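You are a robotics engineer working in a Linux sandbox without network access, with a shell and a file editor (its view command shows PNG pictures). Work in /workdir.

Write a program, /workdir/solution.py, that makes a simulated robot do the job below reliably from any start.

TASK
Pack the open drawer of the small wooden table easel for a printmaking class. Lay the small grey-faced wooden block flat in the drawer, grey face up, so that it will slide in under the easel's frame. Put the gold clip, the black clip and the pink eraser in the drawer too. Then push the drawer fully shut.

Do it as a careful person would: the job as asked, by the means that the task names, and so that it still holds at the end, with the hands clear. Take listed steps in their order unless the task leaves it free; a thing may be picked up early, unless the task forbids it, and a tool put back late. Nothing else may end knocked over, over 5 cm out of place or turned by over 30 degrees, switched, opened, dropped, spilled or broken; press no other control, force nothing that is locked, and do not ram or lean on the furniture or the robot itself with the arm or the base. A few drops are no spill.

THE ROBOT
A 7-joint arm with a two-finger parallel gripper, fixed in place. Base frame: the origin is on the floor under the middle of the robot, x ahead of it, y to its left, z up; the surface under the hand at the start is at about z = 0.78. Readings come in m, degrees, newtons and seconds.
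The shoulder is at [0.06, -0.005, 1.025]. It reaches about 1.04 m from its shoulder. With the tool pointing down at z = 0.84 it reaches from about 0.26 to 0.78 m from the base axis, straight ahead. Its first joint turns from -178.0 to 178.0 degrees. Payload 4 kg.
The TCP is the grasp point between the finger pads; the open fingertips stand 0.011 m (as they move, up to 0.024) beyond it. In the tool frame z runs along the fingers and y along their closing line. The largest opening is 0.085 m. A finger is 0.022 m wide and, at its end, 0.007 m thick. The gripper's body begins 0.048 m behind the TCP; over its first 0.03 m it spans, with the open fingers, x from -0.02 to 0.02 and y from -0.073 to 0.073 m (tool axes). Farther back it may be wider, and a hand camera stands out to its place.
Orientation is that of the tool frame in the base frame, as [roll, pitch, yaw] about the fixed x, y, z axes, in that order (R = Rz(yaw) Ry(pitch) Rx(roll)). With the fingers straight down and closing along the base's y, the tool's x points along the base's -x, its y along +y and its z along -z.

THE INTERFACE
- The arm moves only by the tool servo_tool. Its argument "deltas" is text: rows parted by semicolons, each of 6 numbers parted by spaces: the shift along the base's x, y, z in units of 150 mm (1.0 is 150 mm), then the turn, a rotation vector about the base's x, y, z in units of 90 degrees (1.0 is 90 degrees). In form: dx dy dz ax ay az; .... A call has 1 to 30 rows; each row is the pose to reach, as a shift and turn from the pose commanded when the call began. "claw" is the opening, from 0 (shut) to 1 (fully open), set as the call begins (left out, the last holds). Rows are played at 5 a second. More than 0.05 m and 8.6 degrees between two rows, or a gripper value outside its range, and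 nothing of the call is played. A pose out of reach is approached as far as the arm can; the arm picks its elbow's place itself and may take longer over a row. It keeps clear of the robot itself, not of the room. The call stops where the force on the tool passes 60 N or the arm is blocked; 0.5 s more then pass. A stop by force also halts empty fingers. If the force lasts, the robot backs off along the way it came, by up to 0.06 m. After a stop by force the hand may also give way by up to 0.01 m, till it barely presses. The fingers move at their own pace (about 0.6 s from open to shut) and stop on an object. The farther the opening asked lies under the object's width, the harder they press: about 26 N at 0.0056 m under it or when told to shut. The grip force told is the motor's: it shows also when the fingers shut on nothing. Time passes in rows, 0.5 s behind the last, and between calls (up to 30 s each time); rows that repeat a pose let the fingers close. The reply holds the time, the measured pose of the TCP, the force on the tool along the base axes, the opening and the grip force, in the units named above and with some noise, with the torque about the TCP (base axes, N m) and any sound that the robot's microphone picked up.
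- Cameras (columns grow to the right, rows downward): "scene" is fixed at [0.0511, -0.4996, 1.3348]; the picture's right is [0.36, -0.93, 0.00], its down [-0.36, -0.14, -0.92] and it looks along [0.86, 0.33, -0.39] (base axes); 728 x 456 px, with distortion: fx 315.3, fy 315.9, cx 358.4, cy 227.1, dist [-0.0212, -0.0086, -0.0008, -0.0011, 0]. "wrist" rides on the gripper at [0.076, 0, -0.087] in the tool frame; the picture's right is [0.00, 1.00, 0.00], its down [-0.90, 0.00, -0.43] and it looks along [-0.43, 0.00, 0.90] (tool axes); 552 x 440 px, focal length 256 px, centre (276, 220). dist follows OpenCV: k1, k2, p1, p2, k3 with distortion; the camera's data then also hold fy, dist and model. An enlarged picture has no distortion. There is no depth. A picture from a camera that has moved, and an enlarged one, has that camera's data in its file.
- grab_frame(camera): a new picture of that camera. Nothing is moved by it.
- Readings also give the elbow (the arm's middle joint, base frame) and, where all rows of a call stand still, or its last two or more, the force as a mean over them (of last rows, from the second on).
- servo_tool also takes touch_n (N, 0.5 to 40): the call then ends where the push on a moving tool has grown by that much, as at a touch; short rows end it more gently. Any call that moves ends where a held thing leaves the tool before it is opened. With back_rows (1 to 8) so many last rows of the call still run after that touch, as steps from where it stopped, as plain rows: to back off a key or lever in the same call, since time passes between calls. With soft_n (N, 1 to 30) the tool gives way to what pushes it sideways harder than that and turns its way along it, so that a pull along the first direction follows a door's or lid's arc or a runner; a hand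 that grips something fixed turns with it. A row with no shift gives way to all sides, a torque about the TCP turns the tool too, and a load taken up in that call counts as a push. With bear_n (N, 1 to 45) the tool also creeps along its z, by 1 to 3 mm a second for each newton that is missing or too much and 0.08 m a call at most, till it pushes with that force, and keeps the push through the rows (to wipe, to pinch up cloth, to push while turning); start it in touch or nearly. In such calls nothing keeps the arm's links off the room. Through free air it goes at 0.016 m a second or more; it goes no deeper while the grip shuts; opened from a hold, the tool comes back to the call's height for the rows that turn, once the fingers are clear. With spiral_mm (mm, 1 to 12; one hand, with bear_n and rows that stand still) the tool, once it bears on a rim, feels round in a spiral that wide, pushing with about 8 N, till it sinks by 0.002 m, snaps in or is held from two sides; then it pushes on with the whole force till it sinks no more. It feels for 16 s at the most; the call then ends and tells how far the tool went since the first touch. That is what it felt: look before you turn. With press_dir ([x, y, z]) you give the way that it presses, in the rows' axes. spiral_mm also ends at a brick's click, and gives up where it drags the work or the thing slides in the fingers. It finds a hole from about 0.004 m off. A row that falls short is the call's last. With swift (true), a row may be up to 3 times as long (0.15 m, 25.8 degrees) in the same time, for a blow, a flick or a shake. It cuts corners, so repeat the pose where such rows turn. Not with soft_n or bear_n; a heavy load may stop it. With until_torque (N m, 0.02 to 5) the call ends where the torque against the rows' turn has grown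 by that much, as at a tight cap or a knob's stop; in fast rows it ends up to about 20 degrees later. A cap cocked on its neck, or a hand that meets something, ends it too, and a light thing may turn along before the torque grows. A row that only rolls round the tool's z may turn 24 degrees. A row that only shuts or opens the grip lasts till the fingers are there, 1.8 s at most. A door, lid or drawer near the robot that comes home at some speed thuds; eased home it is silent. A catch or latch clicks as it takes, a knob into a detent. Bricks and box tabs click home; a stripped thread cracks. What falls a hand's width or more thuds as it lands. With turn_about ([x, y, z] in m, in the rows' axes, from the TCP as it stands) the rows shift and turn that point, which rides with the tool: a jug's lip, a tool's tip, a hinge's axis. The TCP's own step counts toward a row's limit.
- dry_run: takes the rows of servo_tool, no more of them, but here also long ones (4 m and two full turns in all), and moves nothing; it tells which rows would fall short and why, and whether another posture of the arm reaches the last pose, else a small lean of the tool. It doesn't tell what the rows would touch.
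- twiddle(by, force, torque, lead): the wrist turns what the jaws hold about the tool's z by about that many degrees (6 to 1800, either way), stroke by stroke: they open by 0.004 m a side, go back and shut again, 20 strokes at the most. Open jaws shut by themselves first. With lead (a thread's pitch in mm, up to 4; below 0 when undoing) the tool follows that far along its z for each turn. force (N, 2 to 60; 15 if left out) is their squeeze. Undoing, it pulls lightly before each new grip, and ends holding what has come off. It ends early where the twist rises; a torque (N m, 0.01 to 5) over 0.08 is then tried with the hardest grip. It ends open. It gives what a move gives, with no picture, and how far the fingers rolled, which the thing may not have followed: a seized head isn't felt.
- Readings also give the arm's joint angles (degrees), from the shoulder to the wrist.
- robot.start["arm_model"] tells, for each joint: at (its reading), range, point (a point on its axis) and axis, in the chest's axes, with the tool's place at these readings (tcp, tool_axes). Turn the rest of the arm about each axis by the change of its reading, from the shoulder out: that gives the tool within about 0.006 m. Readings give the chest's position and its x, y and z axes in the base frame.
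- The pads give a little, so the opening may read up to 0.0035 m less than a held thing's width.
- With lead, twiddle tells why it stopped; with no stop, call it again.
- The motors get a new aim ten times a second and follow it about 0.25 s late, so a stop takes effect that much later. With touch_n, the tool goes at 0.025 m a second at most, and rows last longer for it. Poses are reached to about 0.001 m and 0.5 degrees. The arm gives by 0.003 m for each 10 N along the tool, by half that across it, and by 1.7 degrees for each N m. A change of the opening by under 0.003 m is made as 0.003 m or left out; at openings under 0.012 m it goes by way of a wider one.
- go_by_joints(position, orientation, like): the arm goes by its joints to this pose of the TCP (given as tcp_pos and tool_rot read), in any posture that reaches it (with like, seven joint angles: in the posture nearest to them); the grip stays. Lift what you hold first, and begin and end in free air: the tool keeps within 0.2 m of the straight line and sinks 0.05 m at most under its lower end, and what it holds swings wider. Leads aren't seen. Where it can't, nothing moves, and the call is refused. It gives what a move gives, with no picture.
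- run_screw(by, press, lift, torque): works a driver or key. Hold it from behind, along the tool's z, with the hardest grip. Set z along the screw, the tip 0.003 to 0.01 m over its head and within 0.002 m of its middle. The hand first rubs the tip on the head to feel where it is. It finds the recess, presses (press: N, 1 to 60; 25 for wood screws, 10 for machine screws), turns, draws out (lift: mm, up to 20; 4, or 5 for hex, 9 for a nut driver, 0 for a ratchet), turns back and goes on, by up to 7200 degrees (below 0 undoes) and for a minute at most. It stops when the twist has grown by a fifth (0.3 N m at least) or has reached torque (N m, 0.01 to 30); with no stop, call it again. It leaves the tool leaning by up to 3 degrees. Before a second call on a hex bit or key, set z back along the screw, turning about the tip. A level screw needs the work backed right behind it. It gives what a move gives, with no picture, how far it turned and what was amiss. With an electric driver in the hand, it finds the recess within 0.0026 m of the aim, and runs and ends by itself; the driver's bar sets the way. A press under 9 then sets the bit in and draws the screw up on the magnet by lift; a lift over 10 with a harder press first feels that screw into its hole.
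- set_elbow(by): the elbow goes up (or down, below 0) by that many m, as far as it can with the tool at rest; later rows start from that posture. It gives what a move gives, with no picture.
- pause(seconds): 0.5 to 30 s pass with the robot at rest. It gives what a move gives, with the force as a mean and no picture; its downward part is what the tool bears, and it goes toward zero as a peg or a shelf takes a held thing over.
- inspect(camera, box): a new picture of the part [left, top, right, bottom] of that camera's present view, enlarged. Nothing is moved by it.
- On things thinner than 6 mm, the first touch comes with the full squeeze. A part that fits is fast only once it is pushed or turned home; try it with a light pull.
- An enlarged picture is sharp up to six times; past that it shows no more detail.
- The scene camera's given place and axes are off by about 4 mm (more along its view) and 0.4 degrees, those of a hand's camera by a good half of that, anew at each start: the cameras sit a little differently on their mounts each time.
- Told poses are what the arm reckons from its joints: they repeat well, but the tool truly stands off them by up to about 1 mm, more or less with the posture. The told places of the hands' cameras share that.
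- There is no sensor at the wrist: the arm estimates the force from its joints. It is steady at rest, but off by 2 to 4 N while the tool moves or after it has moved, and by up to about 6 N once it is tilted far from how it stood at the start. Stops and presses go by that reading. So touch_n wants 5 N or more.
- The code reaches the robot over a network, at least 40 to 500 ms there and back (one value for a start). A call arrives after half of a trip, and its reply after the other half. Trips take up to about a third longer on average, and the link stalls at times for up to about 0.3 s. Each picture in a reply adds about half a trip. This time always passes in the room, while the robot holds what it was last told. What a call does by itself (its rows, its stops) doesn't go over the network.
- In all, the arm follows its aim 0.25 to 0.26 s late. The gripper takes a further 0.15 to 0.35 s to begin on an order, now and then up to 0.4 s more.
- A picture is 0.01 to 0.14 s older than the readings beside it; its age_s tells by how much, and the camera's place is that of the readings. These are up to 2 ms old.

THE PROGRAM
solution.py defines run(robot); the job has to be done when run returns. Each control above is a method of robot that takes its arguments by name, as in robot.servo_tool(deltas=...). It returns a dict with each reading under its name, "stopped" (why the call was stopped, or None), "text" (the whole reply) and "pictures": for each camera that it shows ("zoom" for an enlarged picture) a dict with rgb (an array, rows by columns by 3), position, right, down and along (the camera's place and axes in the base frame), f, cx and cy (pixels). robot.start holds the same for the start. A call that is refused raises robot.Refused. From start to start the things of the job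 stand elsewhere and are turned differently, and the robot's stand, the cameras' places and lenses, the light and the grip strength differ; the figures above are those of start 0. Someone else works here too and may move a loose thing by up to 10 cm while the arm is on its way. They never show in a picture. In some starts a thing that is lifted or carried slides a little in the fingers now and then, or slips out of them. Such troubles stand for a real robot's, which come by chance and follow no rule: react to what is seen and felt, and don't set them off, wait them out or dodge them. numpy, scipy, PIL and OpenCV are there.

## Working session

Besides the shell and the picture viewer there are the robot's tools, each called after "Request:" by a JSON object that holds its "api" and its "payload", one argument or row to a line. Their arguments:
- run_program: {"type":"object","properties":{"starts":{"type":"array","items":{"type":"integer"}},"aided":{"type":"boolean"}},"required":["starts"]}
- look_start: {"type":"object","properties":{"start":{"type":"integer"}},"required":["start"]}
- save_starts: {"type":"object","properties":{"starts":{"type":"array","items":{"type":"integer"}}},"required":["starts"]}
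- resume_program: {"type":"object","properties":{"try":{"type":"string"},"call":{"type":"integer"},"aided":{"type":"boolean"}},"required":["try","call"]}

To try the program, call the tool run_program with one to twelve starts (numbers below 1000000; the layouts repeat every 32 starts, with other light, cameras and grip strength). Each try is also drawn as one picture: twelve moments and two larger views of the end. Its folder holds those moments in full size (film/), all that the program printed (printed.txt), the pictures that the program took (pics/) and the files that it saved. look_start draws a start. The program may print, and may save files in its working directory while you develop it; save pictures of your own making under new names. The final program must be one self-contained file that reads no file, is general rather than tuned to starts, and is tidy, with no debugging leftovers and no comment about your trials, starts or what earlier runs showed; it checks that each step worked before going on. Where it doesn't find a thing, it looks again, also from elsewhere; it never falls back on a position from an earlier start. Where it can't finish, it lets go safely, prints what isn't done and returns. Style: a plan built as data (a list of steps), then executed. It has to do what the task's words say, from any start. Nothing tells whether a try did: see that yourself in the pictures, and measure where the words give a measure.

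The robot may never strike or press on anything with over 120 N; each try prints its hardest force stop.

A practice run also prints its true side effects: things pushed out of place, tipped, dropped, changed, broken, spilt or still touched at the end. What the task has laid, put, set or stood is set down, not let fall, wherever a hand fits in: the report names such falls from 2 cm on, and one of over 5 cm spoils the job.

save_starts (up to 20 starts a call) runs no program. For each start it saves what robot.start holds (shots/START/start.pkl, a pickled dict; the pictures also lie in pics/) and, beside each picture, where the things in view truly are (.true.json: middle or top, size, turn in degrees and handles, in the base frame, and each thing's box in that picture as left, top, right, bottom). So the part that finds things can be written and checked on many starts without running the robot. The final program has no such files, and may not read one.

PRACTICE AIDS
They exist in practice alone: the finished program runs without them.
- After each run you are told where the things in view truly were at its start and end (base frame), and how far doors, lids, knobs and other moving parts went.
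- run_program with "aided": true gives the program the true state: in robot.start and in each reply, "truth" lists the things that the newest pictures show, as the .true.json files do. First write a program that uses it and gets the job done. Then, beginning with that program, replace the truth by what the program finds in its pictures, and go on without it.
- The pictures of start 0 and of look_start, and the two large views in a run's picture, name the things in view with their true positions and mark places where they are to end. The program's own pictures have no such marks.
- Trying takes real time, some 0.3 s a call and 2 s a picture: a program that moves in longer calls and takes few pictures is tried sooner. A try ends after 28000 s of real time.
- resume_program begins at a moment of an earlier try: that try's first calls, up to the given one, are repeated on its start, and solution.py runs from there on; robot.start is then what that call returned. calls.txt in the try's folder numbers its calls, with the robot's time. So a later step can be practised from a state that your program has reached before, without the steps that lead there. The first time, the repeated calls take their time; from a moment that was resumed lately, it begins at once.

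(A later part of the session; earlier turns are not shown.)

```bash
cd /workdir && cat src/e_job.py; cat devhook.py build.sh
```

```text
# ---------------------------------------------------------------- the job

LEAN = 25.0  # the tool leans this much to reach the drawer and stay clear of the canvas ledge
PUSH_LEAN = 42.0
CARRY_H = 0.04
TOUCH_N = 8.0
TRIES = 12
SURVEY_POSES = [pose(x, y, z) @ pointing(lean) for x, y, z, lean in (
    (0.48, 0.0, 1.08, 10), (0.44, 0.42, 1.10, 5), (0.44, -0.3, 1.10, 5),
    (0.52, 0.15, 1.00, 0), (0.52, -0.35, 1.00, 5), (0.36, -0.15, 1.02, -12),
    (0.36, 0.3, 1.02, -12), (0.38, 0.55, 1.00, 5), (0.54, 0.45, 1.00, 10))]
DRAWER_VIEWS = [pose(0.02, 0, 0.17) @ pointing(15), pose(-0.03, 0.03, 0.13) @ pointing(28),
                pose(0.03, -0.04, 0.2) @ pointing(12)]
TABLE_GRID = ground_grid((0.2, 0.8), (-0.7, 0.9), TABLE_Z + 0.012, 0.004)
DRAWER_GRID = ground_grid((-0.09, INNER_BACK), (-0.13, 0.13), 0.025, 0.003)


@dataclass
class Hold:
    """A thing in the jaws; `frame` is its pose in the tool frame."""
    thing: Thing
    shape: Shape
    grip: Grip
    frame: np.ndarray

    @property
    def tips(self):
        return pose(z=tip_reach(self.grip.width))

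    @property
    def release_opening(self):
        return min(self.grip.width + 0.006, 0.085)

    def points(self, tool):
        return apply(tool @ self.frame, self.shape.points)

    def upright(self):
        """The tool's pose that brings the thing level onto z = 0, the fingertips over the origin."""
        up = (pointing(LEAN) @ self.frame)[:3, 2]
        lean = LEAN + np.clip(np.degrees(np.arctan2(up[0], up[2])), -10, 10)
        tool = pointing(lean) @ inverse(self.tips)
        return shifted(tool, z=-min(self.points(tool)[:, 2].min(), -0.011 * np.sin(np.radians(lean))))


class Job:
    def __init__(self, robot):
        self.arm = Arm(robot)
        self.camera = Camera(self.arm)
        self.drawer = self.case = self.hold = None
        self.known = {}  # the latest sighting of each thing that is not in the hand
        self.last_place = {}
        self.failed_grips = []

    # ----- places

    def local(self, frame):
        return inverse(self.drawer) @ frame

    def staging(self, height):
        """The tool's pose over the free table in front of the drawer."""
        return self.drawer @ pose(x=-0.2, z=height) @ pointing(LEAN)

    def by_drawer(self, point, margin):
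        x, y, _ = apply(inverse(self.drawer), point)
        return x > -margin and abs(y) < INNER_HALF + margin

    def others(self, thing):
        return [(seen.shape, seen.frame) for other, seen in self.known.items() if other is not thing]

    def supports(self, thing):
        return [(DRAWER, self.drawer), (DRAWER_FLOOR, self.drawer)] + self.others(thing)

    def screens(self, thing):
        return [(DRAWER, self.drawer), (CASE, self.case)] + self.others(thing)

    def extent(self, thing):
        """The thing's lowest and highest x, y, z in the drawer's frame."""
        return self.known[thing].shape.bounds(self.local(self.known[thing].frame))

    def is_inside(self, thing):
        low, high = self.extent(thing)
        return low[0] > 0.004 and max(-low[1], high[1]) < INNER_HALF + 0.004 and high[2] < ROOF_H - 0.003

    def lies_well(self, thing):
        """Whether it lies flat on the drawer's floor; the block must leave room in front of it."""
        low, _ = self.extent(thing)
        return (self.is_inside(thing) and slope(self.known[thing].frame) < 2 and low[2] < FLOOR_H + 0.003
                and (thing is not WOOD_BLOCK or low[0] > 0.036))

    def approach(self, tool):
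        """Bring the empty hand to a pose; near the easel it comes straight in from the front."""
        if self.by_drawer(tool[:3, 3], 0.1):
            self.arm.swing(shifted(tool, *(self.drawer[:3, 0] * (-0.16 - self.local(tool)[0, 3]))))
            if not self.arm.glide(tool, step=0.03):
                raise Mishap("the hand did not get over the drawer")
        else:
            self.arm.swing(tool)

    def withdraw(self):
        """Lift the empty hand and, if it is near the easel, take it back over the free table."""
        arm = self.arm
        if arm.aim[2, 3] < TABLE_Z + 0.09:
            arm.glide(self.hover(arm.aim, TABLE_Z + 0.1 - arm.aim[2, 3]))
        if self.drawer is not None and self.by_drawer(arm.aim[:3, 3], 0.15):
            x, _, z = self.local(arm.aim)[:3, 3]
            arm.glide(shifted(arm.aim, *self.drawer[:3, :3] @ [-0.2 - x, 0, max(0.0, 0.14 - z)]), step=0.04)

    def hover(self, tool, height):
        """A pose over the given one, drawn in a little where that keeps it within reach."""
        x, y, _ = tool[:3, 3] - self.arm.pivots[0]
        inward = 0.25 * height * np.clip((np.hypot(x, y) - 0.5) / 0.2, 0, 1) / np.hypot(x, y)
        if self.drawer is not None and self.by_drawer(tool[:3, 3], 0.03):
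            inward = 0.0
        return shifted(tool, -x * inward, -y * inward, height)

    # ----- looking

    def get_ready(self):
        self.arm.set_jaws(0.085)
        self.arm.swing(SURVEY_POSES[0])
        self.camera.calibrate()

    def survey(self):
        """Look over the table till the drawer and all the things have been seen."""
        drawer = None
        for tool in SURVEY_POSES:
            self.arm.swing(tool)
            view = self.camera.look()
            drawer = drawer or view.find_drawer()
            for thing in THINGS:
                seen = best_of([self.known.get(thing), view.find(thing, TABLE_GRID)])
                if seen:
                    self.known[thing] = seen
            if drawer and len(self.known) == len(THINGS):
                break
        if drawer is None:
            raise Stuck("the drawer was not found")
        self.drawer = drawer.frame

    def view_drawer(self, tool):
        """A picture of the drawer from a pose in its frame; brings the drawer's pose up to date."""
        if not self.arm.glide(self.drawer @ tool, step=0.04):
            raise Mishap("the hand did not get over the drawer")
        view = self.camera.look()
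        seen = view.match_drawer(self.drawer, (0.03, 0.012, 0, 0, 0, 2), 0.002)
        if seen is None:
            return None
        self.drawer = seen.frame
        return view

    def measure_drawer(self):
        self.arm.swing(self.staging(0.2))
        for tool in DRAWER_VIEWS:
            view = self.view_drawer(pose(x=-0.03) @ tool)
            if view:
                case, score, _ = view.fit(CASE, self.drawer @ pose(x=0.1), (0.03, 0, 0, 0, 0, 0),
                                          screens=[(DRAWER, self.drawer)])
                if score > 0.15:
                    self.case = case
                    self.withdraw()
                    return
        raise Stuck("the drawer could not be measured")

    def spot(self, view, thing, grid):
        """Look for the thing where it is thought to be, then over the grid; note what is seen."""
        screens, before = self.screens(thing), self.known.get(thing)
        seen = before and view.match(thing, before.shape, before.frame, (0.004, 0.004, 0, 0, 0, 4), screens)
        if not seen or seen.score < 0.25:
            seen = best_of([seen, view.find(thing, grid, screens, self.supports(thing))])
        if seen:
            self.known[thing] = seen
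        return seen

    def spot_near(self, thing, place, radius):
        grid = ground_grid(*(place[:2, None] + [-radius, radius]), TABLE_Z + 0.015, 0.003)
        return self.spot(self.camera.look(), thing, grid)

    def look_in_drawer(self, things):
        """Look for these things in and just in front of the drawer; return those not seen."""
        missing = list(things)
        for tool in DRAWER_VIEWS:
            view = self.view_drawer(tool)
            if view:
                missing = [thing for thing in missing if not self.spot(view, thing, apply(self.drawer, DRAWER_GRID))]
            if not missing:
                break
        self.withdraw()
        return missing

    def look_on_table(self, thing):
        """Look all over the table for the thing; tell whether it was seen."""
        self.arm.set_jaws(0.085)
        for tool in [self.drawer @ pose(x=-0.1, z=0.18) @ pointing(5)] + SURVEY_POSES:
            self.arm.swing(tool)
            if self.spot(self.camera.look(), thing, TABLE_GRID):
                return True
        return False

    def search(self, thing):
        """Find the thing again: where it was last, in the drawer, then all over the table."""
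        self.arm.set_jaws(0.085)
        place = self.last_place.get(thing)
        if place is not None and not self.by_drawer(place, 0.05):
            x, y, _ = place - self.arm.pivots[0]
            bearing = pose(*self.arm.pivots[0][:2], yaw=np.degrees(np.arctan2(y, x)))
            reach = np.clip(np.hypot(x, y) - 0.02, 0.33, 0.6)
            self.arm.swing(bearing @ pose(x=reach, z=TABLE_Z + 0.22) @ pointing(0))
            if self.spot_near(thing, place, 0.2):
                return
        self.arm.swing(self.staging(0.16))
        if self.look_in_drawer([thing]) and not self.look_on_table(thing):
            raise Stuck(f"the {thing.name} was not found")

    def verify(self, things):
        """See that the things are in the drawer. One that is seen nowhere lies hidden where it was put."""
        for thing in self.look_in_drawer(things):
            if not self.look_on_table(thing):
                print(f"The {thing.name} is out of sight; it was set down in the drawer")

    # ----- picking up

    def grasp_pose(self, thing, grip, lean, roll):
        """The tool's pose for this grip, or None if the hand has no room there."""
        tips = self.known[thing].frame @ grip.frame
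        across = tips[:3, 1]
        tips[:3, :3] = pose(roll=np.degrees(np.arcsin(across[2])),
                            yaw=np.degrees(np.arctan2(-across[0], across[1])))[:3, :3]
        tool = tips @ pointing(lean, roll) @ pose(z=-tip_reach(grip.width))
        hand = apply(tool, np.vstack([hand_body(opening).points for opening in (grip.opening, grip.width)]))
        supports = self.supports(thing) + [(CASE, self.case)]
        rise = max((ground_under(hand + [x, y, 0], supports) + 0.002 - hand[:, 2]).max()
                   for x, y in product((-0.002, 0.002), repeat=2))
        rise = max(rise, 0.0)
        if rise > 0.008 or min(clearance(hand + [0, 0, rise + z], [(KEEP_OUT, self.case)])
                               for z in (0, 0.03, 0.06, 0.1)) < 0.003:
            return None
        return shifted(tool, z=rise)

    def choose_grasp(self, thing):
        """The grip and the tool's pose in the thing's frame that are best within reach, or None."""
        options = [(grip.cost + 2 * self.failed_grips.count(grip) + (abs(lean - LEAN) + abs(roll)) / 5,
                    grip, lean, roll)
                   for grip, lean, roll in product(thing.grips, (LEAN, LEAN - 10, LEAN + 8),
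                                                   (0, 7, -7, 14, -14, 20, -20))]
        best, best_cost = None, np.inf
        for cost, grip, lean, roll in sorted(options, key=lambda option: option[0]):
            tool = self.grasp_pose(thing, grip, lean, roll) if cost < best_cost else None
            if tool is None:
                continue
            postures = [self.arm.posture(frame) for frame in (tool, self.hover(tool, 0.1))]
            if all(joints is not None for joints in postures) and cost + abs(postures[0][6]) / 180 < best_cost:
                best, best_cost = (grip, inverse(self.known[thing].frame) @ tool), cost + abs(postures[0][6]) / 180
        return best

    def confirm(self, thing, expected):
        """Look again from close by. Returns the thing's pose if it still lies as expected."""
        self.last_place[thing] = expected[:3, 3]
        seen = self.spot_near(thing, expected[:3, 3], 0.14)
        if not seen:
            del self.known[thing]
            raise Mishap(f"the {thing.name} is not where it was")
        for turn in range(0, 360, seen.shape.period):
            if is_near(seen.frame @ pose(yaw=turn), expected, 0.012, 10):
                return seen.frame @ pose(yaw=turn)
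        raise Mishap(f"the {thing.name} lies elsewhere than expected")

    def pick(self, thing, grip, local):
        arm, frame = self.arm, self.known[thing].frame
        arm.set_jaws(grip.opening)
        self.approach(self.hover(frame @ local, 0.1))
        frame = self.confirm(thing, frame)
        self.failed_grips.append(grip)
        if not arm.glide(shifted(frame @ local, z=0.045)):
            raise Mishap(f"the hand did not get over the {thing.name}")
        frame = self.confirm(thing, frame)
        shape = self.known.pop(thing).shape
        arm.glide(shifted(frame @ local, z=0.04), frame @ local, step=0.005, touch=TOUCH_N)
        if not is_near(arm.tool, frame @ local, 0.004, 3):
            raise Mishap(f"the fingers met something on the way down to the {thing.name}")
        arm.set_jaws(0.0)
        if not -0.006 < arm.opening - grip.width < 0.005:
            arm.set_jaws(grip.opening)
            raise Mishap(f"the fingers did not get a proper hold of the {thing.name}")
        self.failed_grips.pop()
        # The jaws centre and square up what they shut on.
        held = inverse(arm.tool) @ frame @ grip.frame
        held[:3, :3] = Rotation.align_vectors([[0, np.sign(held[1, 1]), 0]], [held[:3, 1]])[0].as_matrix() @ held[:3, :3]
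        held[1, 3] = 0.0
        self.hold = Hold(thing, shape, grip, held @ inverse(grip.frame))
        self.measure_hold()

    # ----- carrying and laying down

    def check_hold(self):
        hold = self.hold
        self.last_place[hold.thing] = (self.arm.tool @ hold.frame)[:3, 3]
        if self.arm.opening < hold.grip.width - 0.008:
            self.hold = None
            raise Mishap(f"the {hold.thing.name} slipped out of the fingers")

    def move_load(self, *goals, **options):
        arrived = self.arm.glide(*goals, **options)
        if not arrived:
            self.arm.play([self.arm.aim] * 4)
        self.check_hold()
        return arrived

    def measure_hold(self):
        self.camera.look()

    def passing_height(self):
        """The height at which a load passes over the lip and over what is in the drawer."""
        tops = [self.extent(thing)[1][2] for thing in self.known if self.is_inside(thing)]
        return max([LIP_H + 0.002] + tops) + 0.008

    def lift(self):
        """Bring the held thing to carrying height; from the drawer it leaves through the notch."""
        tool = self.local(self.arm.aim)
        load = self.hold.points(tool)
        over = load[(load[:, 0] > 0) & (np.abs(load[:, 1]) < INNER_HALF)]
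        if len(over):
            raised = shifted(tool, z=max(self.passing_height() - over[:, 2].min(), 0.0))
            centred = shifted(raised, y=np.clip(tool[1, 3], -0.01, 0.01) - tool[1, 3])
            way_out = (raised, centred, shifted(centred, x=-0.03 - load[:, 0].max()))
            if not self.move_load(*(self.drawer @ frame for frame in way_out), step=0.005, touch=2 * TOUCH_N):
                raise Mishap("the way out of the drawer was blocked")
< truncated lines 328-374 >
...       arm.settle_elbow()
        self.check_hold()

    def choose_spot(self):
        """The tool's pose, in the drawer's frame, that lays the thing down with room all round."""
        hold = self.hold
        upright = hold.upright()
        load = hold.points(upright)
        points = np.vstack([load, apply(upright, hand_body(hold.release_opening).points)])
        spots = ground_grid((0.02, 0.095), (-0.09, 0.09), FLOOR_H, 0.002).reshape(-1, 3)
        spots = spots[spots[:, 0] + load[:, 0].max() < INNER_BACK - 0.004]
        spots = spots[spots[:, 0] + load[:, 0].min() > FRONT_THICK]
        spot = self.roomiest(spots, points, self.screens(None))
        if spot is None and WOOD_BLOCK in self.known:
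            spots[:, 2] = self.extent(WOOD_BLOCK)[1][2]
            over = apply(inverse(self.local(self.known[WOOD_BLOCK].frame)), spots + load.mean(0))
            on_block = (np.abs(over[:, :2]) < [0.035, 0.022]).all(1)
            spot = self.roomiest(spots[on_block], points, self.screens(WOOD_BLOCK))
        if spot is None:
            raise Stuck(f"there is no room in the drawer for the {hold.thing.name}")
        return shifted(upright, *spot)

    def roomiest(self, spots, points, obstacles):
        """The spot that best joins room for these points with nearness to the grip's own spot."""
        obstacles = obstacles + [(KEEP_OUT, self.case)]
        detours = 0.1 * np.linalg.norm(spots[:, :2] - self.hold.grip.spot, axis=1)
        best, best_merit = None, -np.inf
        for batch in np.array_split(np.argsort(detours), len(spots) // 100 + 1):
            if len(batch) == 0 or 0.006 - detours[batch[0]] < best_merit:
                break
            placed = apply(self.drawer, spots[batch, None] + points)
            room = np.min([clearance(placed + [0, 0, z], obstacles) for z in (0, 0.02)], axis=0)
            merit = np.where(room > 0.001, np.minimum(room, 0.006) - detours[batch], -np.inf)
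            if merit.max() > best_merit:
                best, best_merit = spots[batch[merit.argmax()]], merit.max()
        return best

    def lay(self):
        """Bring the thing in through the notch in the drawer's front and set it down."""
        hold = self.hold
        self.measure_hold()
        if slope(hold.upright() @ hold.frame) > 5:
            raise Mishap(f"the {hold.thing.name} hangs askew in the fingers")
        spot = self.choose_spot()
        over = shifted(spot, z=self.passing_height() - hold.points(spot)[:, 2].min())
        entry = shifted(over, y=np.clip(over[1, 3], -0.01, 0.01) - over[1, 3])
        gate = shifted(entry, x=-0.025 - hold.points(entry)[:, 0].max())
        if not (self.move_load(self.drawer @ gate)
                and self.move_load(self.drawer @ entry, self.drawer @ over, step=0.005, touch=TOUCH_N)):
            raise Mishap("the way into the drawer was blocked")
        self.measure_hold()
        self.set_down(self.drawer @ spot, 0.006)
        laid = self.drawer @ spot @ hold.frame
        laid = hold.shape.rest_on(self.supports(None), *laid[:2, 3], heading(laid), 0.85)
        self.known[hold.thing] = Sighting(hold.shape, laid, 0.0)

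    def set_down(self, tool, tolerance):
        """Lower the thing till it bears on what is under it, and let go."""
        self.move_load(shifted(tool, z=-0.001), step=0.003, touch=TOUCH_N)
        if self.arm.tool[2, 3] - tool[2, 3] > tolerance:
            raise Mishap(f"the {self.hold.thing.name} met something on its way down")
        self.arm.set_jaws(self.hold.release_opening)
        self.hold = None
        self.arm.glide(shifted(self.arm.aim, z=0.03), step=0.01)

    def put_back(self):
        """Set the held thing down on a free part of the table, to take it up anew."""
        hold = self.hold
        self.lift()
        level = pose(yaw=heading(self.arm.aim) - 180) @ hold.upright()
        places = [shifted(level, *apply(self.drawer, [x, y, 0]))
                  for x, y in product((-0.17, -0.22), (0, 0.08, -0.08, 0.16))]
        place = max(places, key=lambda tool: min(0.05, clearance(hold.points(tool), self.screens(None))))
        self.move_load(shifted(place, z=CARRY_H))
        self.set_down(place, np.inf)

    def let_go(self):
        """Get the hand empty and clear."""
        for _ in range(2):
            try:
                if self.hold:
                    self.put_back()
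            except Mishap as mishap:
                print(f"{mishap}".capitalize())
        if self.hold:
            self.set_down(shifted(self.arm.aim, z=TABLE_Z - self.hold.points(self.arm.aim)[:, 2].min()), np.inf)
        self.withdraw()

    def pack(self, thing):
        """Get the thing into the drawer, from wherever it is or gets to."""
        for _ in range(TRIES):
            try:
                if thing not in self.known:
                    self.search(thing)
                grasp = None if self.lies_well(thing) else self.choose_grasp(thing)
                if grasp is None:
                    if self.is_inside(thing):
                        return
                    raise Stuck(f"the {thing.name} cannot be reached")
                self.pick(thing, *grasp)
                self.carry()
                self.lay()
                self.verify([thing])
                if self.is_inside(thing):
                    return
            except Mishap as mishap:
                print(f"{mishap}; trying again".capitalize())
                self.let_go()
        raise Stuck(f"the {thing.name} would not go into the drawer")

    def check_contents(self):
        self.arm.swing(self.staging(0.16))
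        self.verify(THINGS)
        for thing in THINGS:
            if not self.is_inside(thing):
                self.pack(thing)

    # ----- shutting

    def gap(self):
        """How far the drawer stands open, as last seen."""
        return self.local(self.case)[0, 3]

    def push(self, force):
        """Push on the middle of the lip with the shut fingers till the drawer is felt to be home."""
        arm, lean = self.arm, np.radians(PUSH_LEAN)
        tips = pose(x=-0.01 * np.cos(lean), z=LIP_H - 0.0045 - 0.01 * np.sin(lean))
        contact = tips @ pointing(PUSH_LEAN) @ pose(z=-tip_reach(0))
        start, home = self.drawer @ pose(x=-0.015) @ contact, self.drawer @ pose(x=self.gap()) @ contact
        arm.set_jaws(0.0)
        if not (arm.glide(start @ pose(z=-0.05)) and arm.glide(start, step=0.005, touch=TOUCH_N)):
            raise Mishap("the fingers did not get to the drawer's front")
        ahead = self.drawer[:3, 0]
        if arm.glide(shifted(home, *(-0.012 * ahead)), step=0.004, touch=force):
            arm.glide(shifted(home, *(0.007 * ahead)), step=0.0007, touch=force / 2)
        short = (home - arm.tool)[:3, 3] @ ahead
        arm.glide(shifted(arm.aim, *(-0.03 * ahead)))
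        arm.glide(shifted(arm.aim, *(-0.06 * ahead + [0, 0, 0.08])))
        self.drawer = self.drawer @ pose(x=self.gap() - short)

    def shut(self):
        self.arm.swing(self.staging(0.12))
        for force in (14.0, 26.0, 40.0):
            self.push(force)
            self.arm.set_jaws(0.085)
            self.arm.glide(self.case @ pose(x=-0.07, z=0.12) @ pointing(15), step=0.04)
            view = self.camera.look()
            self.drawer, score, _ = view.fit(DRAWER_FRONT, self.drawer, (0.02, 0.004, 0, 0, 0, 0))
            self.case = view.fit(CASE, self.case, (0.008, 0.004, 0, 0, 0, 0), screens=[(DRAWER, self.drawer)])[0]
            if score > 0.2 and self.gap() < 0.002:
                self.withdraw()
                return
        raise Stuck("the drawer would not shut")


PLAN = [
    ("get the arm and the camera ready", Job.get_ready, ()),
    ("find the things", Job.survey, ()),
    ("measure the drawer", Job.measure_drawer, ()),
    ("lay the block flat in the drawer", Job.pack, (WOOD_BLOCK,)),
    ("put the gold clip in the drawer", Job.pack, (GOLD_CLIP,)),
    ("put the black clip in the drawer", Job.pack, (BLACK_CLIP,)),
    ("put the eraser in the drawer", Job.pack, (PINK_ERASER,)),
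    ("check that everything is in the drawer", Job.check_contents, ()),
    ("push the drawer shut", Job.shut, ()),
]


def run(robot):
    job = Job(robot)
    for number, (title, step, arguments) in enumerate(PLAN):
        try:
            step(job, *arguments)
        except (Mishap, Stuck, robot.Refused) as trouble:
            job.let_go()
            print(f"Stopped: {trouble}. Not done: " + "; ".join(entry[0] for entry in PLAN[number:]))
            return
        print(f"Done: {title}")


# ==== DEV HOOKS ====
import pickle as _pk, time as _tm
np.set_printoptions(precision=4, suppress=True, linewidth=200)
_LOG=[]; _T={}
def _truth(r):
    for o in r.get('truth',[]) or []:
        _T.setdefault('last',{})
    if r.get('truth'): _T['now']=r['truth']; _track(r['truth'])
def _p(F): return '(%.4f %.4f %.4f y%.1f s%.1f)'%(*F[:3,3],heading(F),slope(F))
def _tr(th):
    o=_T.get('fresh',{}).get(th.name)
    return o and (o['centre'],o['yaw'],o['tilt'])
_FALLBACK=False
def _track(truth):
    P=_T.setdefault('pos',{})
    clips=[o for o in truth if o['name']=='drawing board clip']
    for o in truth:
        if o['name']=='lino block': P['block']=o
        if o['name']=='eraser': P['eraser']=o
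    if len(clips)==2: P['gold clip'],P['black clip']=clips
    elif len(clips)==1:
        j=_T.get('job'); o=clips[0]
        d={k:np.linalg.norm(np.subtract(P[k]['centre'],o['centre'])) if k in P else 0.12 for k in ('gold clip','black clip')}
        k=min(d,key=d.get)
        if d[k]>0.003 and j is not None and _T.get('cur') in d: k=_T['cur']
        P[k]=o
    _T['fresh']={k:o for k,o in P.items() if any(o is t for t in truth)}
def _true_frame(thing):
    o=_T.get('fresh',{}).get(thing.name)
    if o is None or o['tilt']>3: return None
    h={'block':.0092,'eraser':.006}.get(thing.name,.005)
    z=o['centre'][2]-h
    for lv in (.78,.791,.81):
        if abs(z-lv)<.002: z=lv
    return pose(*o['centre'][:2],z,yaw=o['yaw']-(90 if 'clip' in thing.name else 0))
_pack=Job.pack
def pack(self,thing):
    _T['cur']=thing.name; _pack(self,thing)
Job.pack=pack
PLAN=[(a,pack if b is _pack else b,c) for a,b,c in PLAN]
_note=Arm.note
def by_joints(self, goal, joints):
    angles = Rotation.from_matrix(goal[:3, :3]).as_euler("xyz", degrees=True)
    try:
        reply = self.robot.go_by_joints(position=goal[:3, 3].tolist(), orientation=angles.tolist(), like=joints.tolist())
    except self.robot.Refused as e:
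        print('   REFUSED',_p(goal),np.round(joints),e)
        return False
    return self.note(reply, goal)
Arm.by_joints=by_joints
def note(self,reply,goal):
    ok=_note(self,reply,goal); sh,tu=difference(goal,self.tool)
    print('   mv t=%.0f %s err %.1fmm %.1fd w=%.4f F=%s q=%s %s'%(reply['clock'],_p(goal)[:22]+')',1000*np.linalg.norm(sh),np.linalg.norm(tu),reply['gripper_width'],reply['ft_force'],np.round(reply['joint angles']).astype(int).tolist(),
        '' if ok else 'NOT'), *[l for l in reply['text'].split('\n') if not l.startswith(('mean force','clock','tcp_pos','tool_rot','ft_','gripper_w','finger_f','joint','elbow','chest'))])
    return ok
Arm.note=note
def look(self, mask_hand=True):
    r=self.arm.robot.grab_frame(camera="wrist"); _truth(r); picture=r["pictures"]["wrist"]
    tool = self.frame_of(picture) @ self.to_tool
    import sys
    who=sys._getframe(1).f_code.co_name
    j=_T['job']
    _LOG.append(dict(pic={k:(cv2.imencode('.png',v)[1] if k=='rgb' else v) for k,v in picture.items()},tool=tool,opening=self.arm.opening,err=self.mount_error,who=who,truth=r.get('truth'),fresh=dict(_T.get('fresh',{})),cur=_T.get('cur'),drawer=j.drawer,case=j.case,
        hold=(j.hold.thing.name,j.hold.frame.copy(),j.hold.grip.width) if j.hold else None, inside={},table={t.name:s.frame for t,s in j.known.items()},up=sys._getframe(2).f_code.co_name))
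    print('  look',len(_LOG)-1,who)
    return View(picture, tool, self.arm.opening if mask_hand else None, self.mount_error)
Camera.look=look
_find=View.find
def find(self,thing,grid,*a):
    t0=_tm.process_time();r=_find(self,thing,grid,*a)
    print('  find',thing.name,(_p(r.frame),float(round(r.score,2))) if r else None,_tr(thing),'%.1fs'%(_tm.process_time()-t0))
    return r
View.find=find
_spot=Job.spot
def spot(self,view,thing,grid):
    r=_spot(self,view,thing,grid);t=_true_frame(thing)
    print('  spot',thing.name,(_p(r.frame),float(round(r.score,2))) if r else None,_tr(thing))
    if t is not None and np.linalg.norm(grid.reshape(-1,3)[:,:2]-t[:2,3],axis=1).min()<0.006:
        sc=self.screens(thing);f,e,sh=view.fit(thing.shapes[0],t,(.004,.004,0,0,0,3),screens=sc)
        if sh>0.9 and np.linalg.norm(view.eye-t[:3,3])<0.3 and (r is None or np.linalg.norm(r.frame[:3,3]-f[:3,3])>0.006):
            print('  FALLBACK',len(_LOG)-1,thing.name,round(e,2),np.round(view.colour_shares(thing,thing.shapes[0],f,sc),2),'instead of',r and _p(r.frame))
            if _FALLBACK: r=self.known[thing]=Sighting(thing.shapes[0],f,e)
    return r
Job.spot=spot
def _holderr(s):
    o=_T['fresh'].get(s.hold.thing.name)
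    if not o: return None
    h={'block':.0092,'eraser':.006}.get(s.hold.thing.name,.005);F=s.arm.tool@s.hold.frame
    d=pose(yaw=180-heading(s.arm.tool))[:3,:3]@(np.array(o['centre'])-apply(F,[0,0,h]))
    return 'd=%s tilt %d (%.0f)'%(np.round(d*1000).astype(int),o['tilt'],slope(F))
def _wrapm(name,after):
    f=getattr(Job,name)
    def g(self,*a,**k):
        r=None
        try:
            r=f(self,*a,**k); return r
        finally:
            try: print('  '+name,after(self,r,*a))
            except Exception as e: print('  '+name,'-')
    setattr(Job,name,g)
_wrapm('measure_hold',lambda s,r:(s.hold.thing.name,_holderr(s)))
_wrapm('view_drawer',lambda s,r,*a:(_p(s.drawer),r is not None,[(o['handles'],o['now']) for o in _T.get('now',[]) if o['name']=='table easel drawer']))
_wrapm('choose_spot',lambda s,r:((r@s.hold.tips)[:3,3],'gap',float(round(s.gap(),4))))
_wrapm('choose_grasp',lambda s,r,*a:r and (r[0].width,r[0].opening,np.round(Rotation.from_matrix(r[1][:3,:3]).as_euler('xyz',degrees=True))))
_wrapm('push',lambda s,r,*a:s.gap())
_wrapm('shut',lambda s,r,*a:s.gap())
PLAN=[(a,getattr(Job,'shut') if b.__name__=='shut' else b,c) for a,b,c in PLAN]
_init=Job.__init__
def init(self,robot):
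    _truth(robot.start); _init(self,robot); _T['job']=self
Job.__init__=init
_run=run
def run(robot):
    import io,contextlib,traceback
    buf=io.StringIO()
    try:
        with contextlib.redirect_stdout(buf): _run(robot)
    finally:
        _pk.dump(_LOG,open('log.pkl','wb')); open('log.txt','w').write(buf.getvalue())
        for l in buf.getvalue().split('\n'):
            if l and (not l.startswith((' ','Done')) or 'FALLBACK' in l or l.startswith('Done: push')): print(l[:110])
#!/bin/bash
cd /workdir; cat src/*.py > solution.py
if [ "$1" != final ]; then cat devhook.py $2 >> solution.py; fi
python3 -c "import ast;ast.parse(open('solution.py').read())"
```

```bash
cd /workdir && sed -n 325,378p src/e_job.py; cat lg.py; ls runs | tail -30
```

```text
            way_out = (raised, centred, shifted(centred, x=-0.03 - load[:, 0].max()))
            if not self.move_load(*(self.drawer @ frame for frame in way_out), step=0.005, touch=2 * TOUCH_N):
                raise Mishap("the way out of the drawer was blocked")
        rise = TABLE_Z + CARRY_H - self.hold.points(self.arm.aim)[:, 2].min()
        self.move_load(self.hover(self.arm.aim, rise), step=0.01)

    def route(self):
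        """Places (x, y) by which the load gets to the front of the drawer, clear of the other things."""
        x, y, _ = self.local(self.arm.aim)[:3, 3]
        first = np.array([min(x, -0.19), y])
        others = np.array([self.local(frame)[:2, 3] for _, frame in self.others(None)] + [[1, 0]])

        def cost(places):
            path = np.vstack([np.linspace(start, end, 10) for start, end in zip(places, places[1:])])
            crowding = np.maximum(0.1 - np.linalg.norm(path[:, None] - others, axis=2).min(1), 0)
            return np.linalg.norm(np.diff(places, axis=0), axis=1).sum() + 4 * crowding.max() + 6 * crowding[-1]

        routes = []
        for side, bend in product((0, 0.06, -0.06, 0.12, -0.12), (0, 0.05, -0.05, 0.1, -0.1)):
            last = np.array([-0.19, side])
            middle = (first + last) / 2 + [bend, 0]
            if bend == 0 or (middle[0] < -0.18 and self.drawer[0, 3] + middle[0] > 0.38):
                routes.append([first, middle, last, np.array([-0.1, 0])])
        best = min(routes, key=lambda places: cost(places[:3]) + np.linalg.norm(places[3] - places[2]))
        return [apply(self.drawer, [*place, 0])[:2] for place in best[:3]]

    def carry(self):
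        """Bring the held thing low over the table to the front of the drawer, and turn it there."""
        arm = self.arm
        self.lift()
        start, stages = arm.aim, []
        for x, y in self.route():
            stages.append(pose(yaw=arm.azimuth(pose(x, y)) - arm.azimuth(start)) @ start)
            stages[-1][:2, 3] = x, y
        if not self.move_load(*stages, step=0.03):
            arm.settle_elbow()
            self.move_load(stages[-1], step=0.03)
        goal = self.drawer @ pose(z=CARRY_H) @ self.hold.upright()
        goal[:2, 3] = stages[-1][:2, 3]
        # Turn the way round that keeps the last joint within its range.
        unwind = arm.side * 40 - arm.joints[6]
        turn = unwind + wrap(heading(goal) - heading(arm.aim) - unwind)
        halfway = pose(yaw=turn / 2) @ arm.aim
        halfway[:3, 3] = goal[:3, 3]
        for stage in (halfway, goal):
            if not self.move_load(stage):
                arm.settle_elbow()
                if not self.move_load(stage):
                    raise Mishap("the hand did not get to the front of the drawer")
        arm.settle_elbow()
        self.check_hold()

    def choose_spot(self):
        """The tool's pose, in the drawer's frame, that lays the thing down with room all round."""
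from dev import *
def logof(run):
    L=pickle.load(open(glob.glob(f'/workdir/runs/{run}*/log.pkl')[0],'rb'))
    return L
def viewof(e,mask=True):
    p=dict(e['pic']);p['rgb']=cv2.imdecode(p['rgb'],1)
    return View(p,e['tool'],e['opening'] if mask else None,e['err'])
NM={'block':'lino block','eraser':'eraser','gold clip':'drawing board clip','black clip':'drawing board clip'}
SH={'block':BLOCK,'eraser':ERASER,'gold clip':CLIP,'black clip':CLIP}
def items(e):
    it=[]
    if e['hold']: it.append((SH[e['hold'][0]],e['tool']@e['hold'][1]))
    for k,f in {**e['table'],**e['inside']}.items(): it.append((SH[k],f))
    if e['drawer'] is not None: it.append((DRAWER,e['drawer']))
    if e['case'] is not None: it.append((CASE,e['case']))
    return it
def sheet(ims,name,cols=2):
    h=max(i.shape[0] for i in ims);w=max(i.shape[1] for i in ims);rows=(len(ims)+cols-1)//cols
    S=np.zeros((h*rows,w*cols,3),np.uint8)
    for k,i in enumerate(ims): S[k//cols*h:k//cols*h+i.shape[0],k%cols*w:k%cols*w+i.shape[1]]=i
    cv2.imwrite(f'/workdir/v/{name}.png',S[...,::-1])
def true_frame(name,o):
    if o is None or o['tilt']>1: return None
    h={'block':.0092,'eraser':.006}.get(name,.005);z=o['centre'][2]-h
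    for lv in (.78,.791):
        if abs(z-lv)<.002: return pose(*o['centre'][:2],lv,yaw=o['yaw']-(90 if 'clip' in name else 0))
if __name__=='__main__':
    L=logof(sys.argv[1]);ks=[int(a) for a in sys.argv[2].split(',')];sc=float(sys.argv[3]) if len(sys.argv)>3 else 1.3
    ims=[]
    for k in ks:
        e=L[k];n=dict(L[min(k+1,len(L)-1)]);n['tool']=e['tool']
        im=draw(viewof(e),items(n) if len(sys.argv)<5 else [],sc);cv2.putText(im,f"{k} {e['who']}",(5,20),0,.6,(255,255,255),2);ims.append(im)
    sheet(ims,'s',2 if len(ims)<=4 else 3)
003_start0
004_start0
007_start0
008_start0
009_start0
009_start1
010_start0
010_start1
010_start2
011_start14
011_start6
011_start7
011_start8
```

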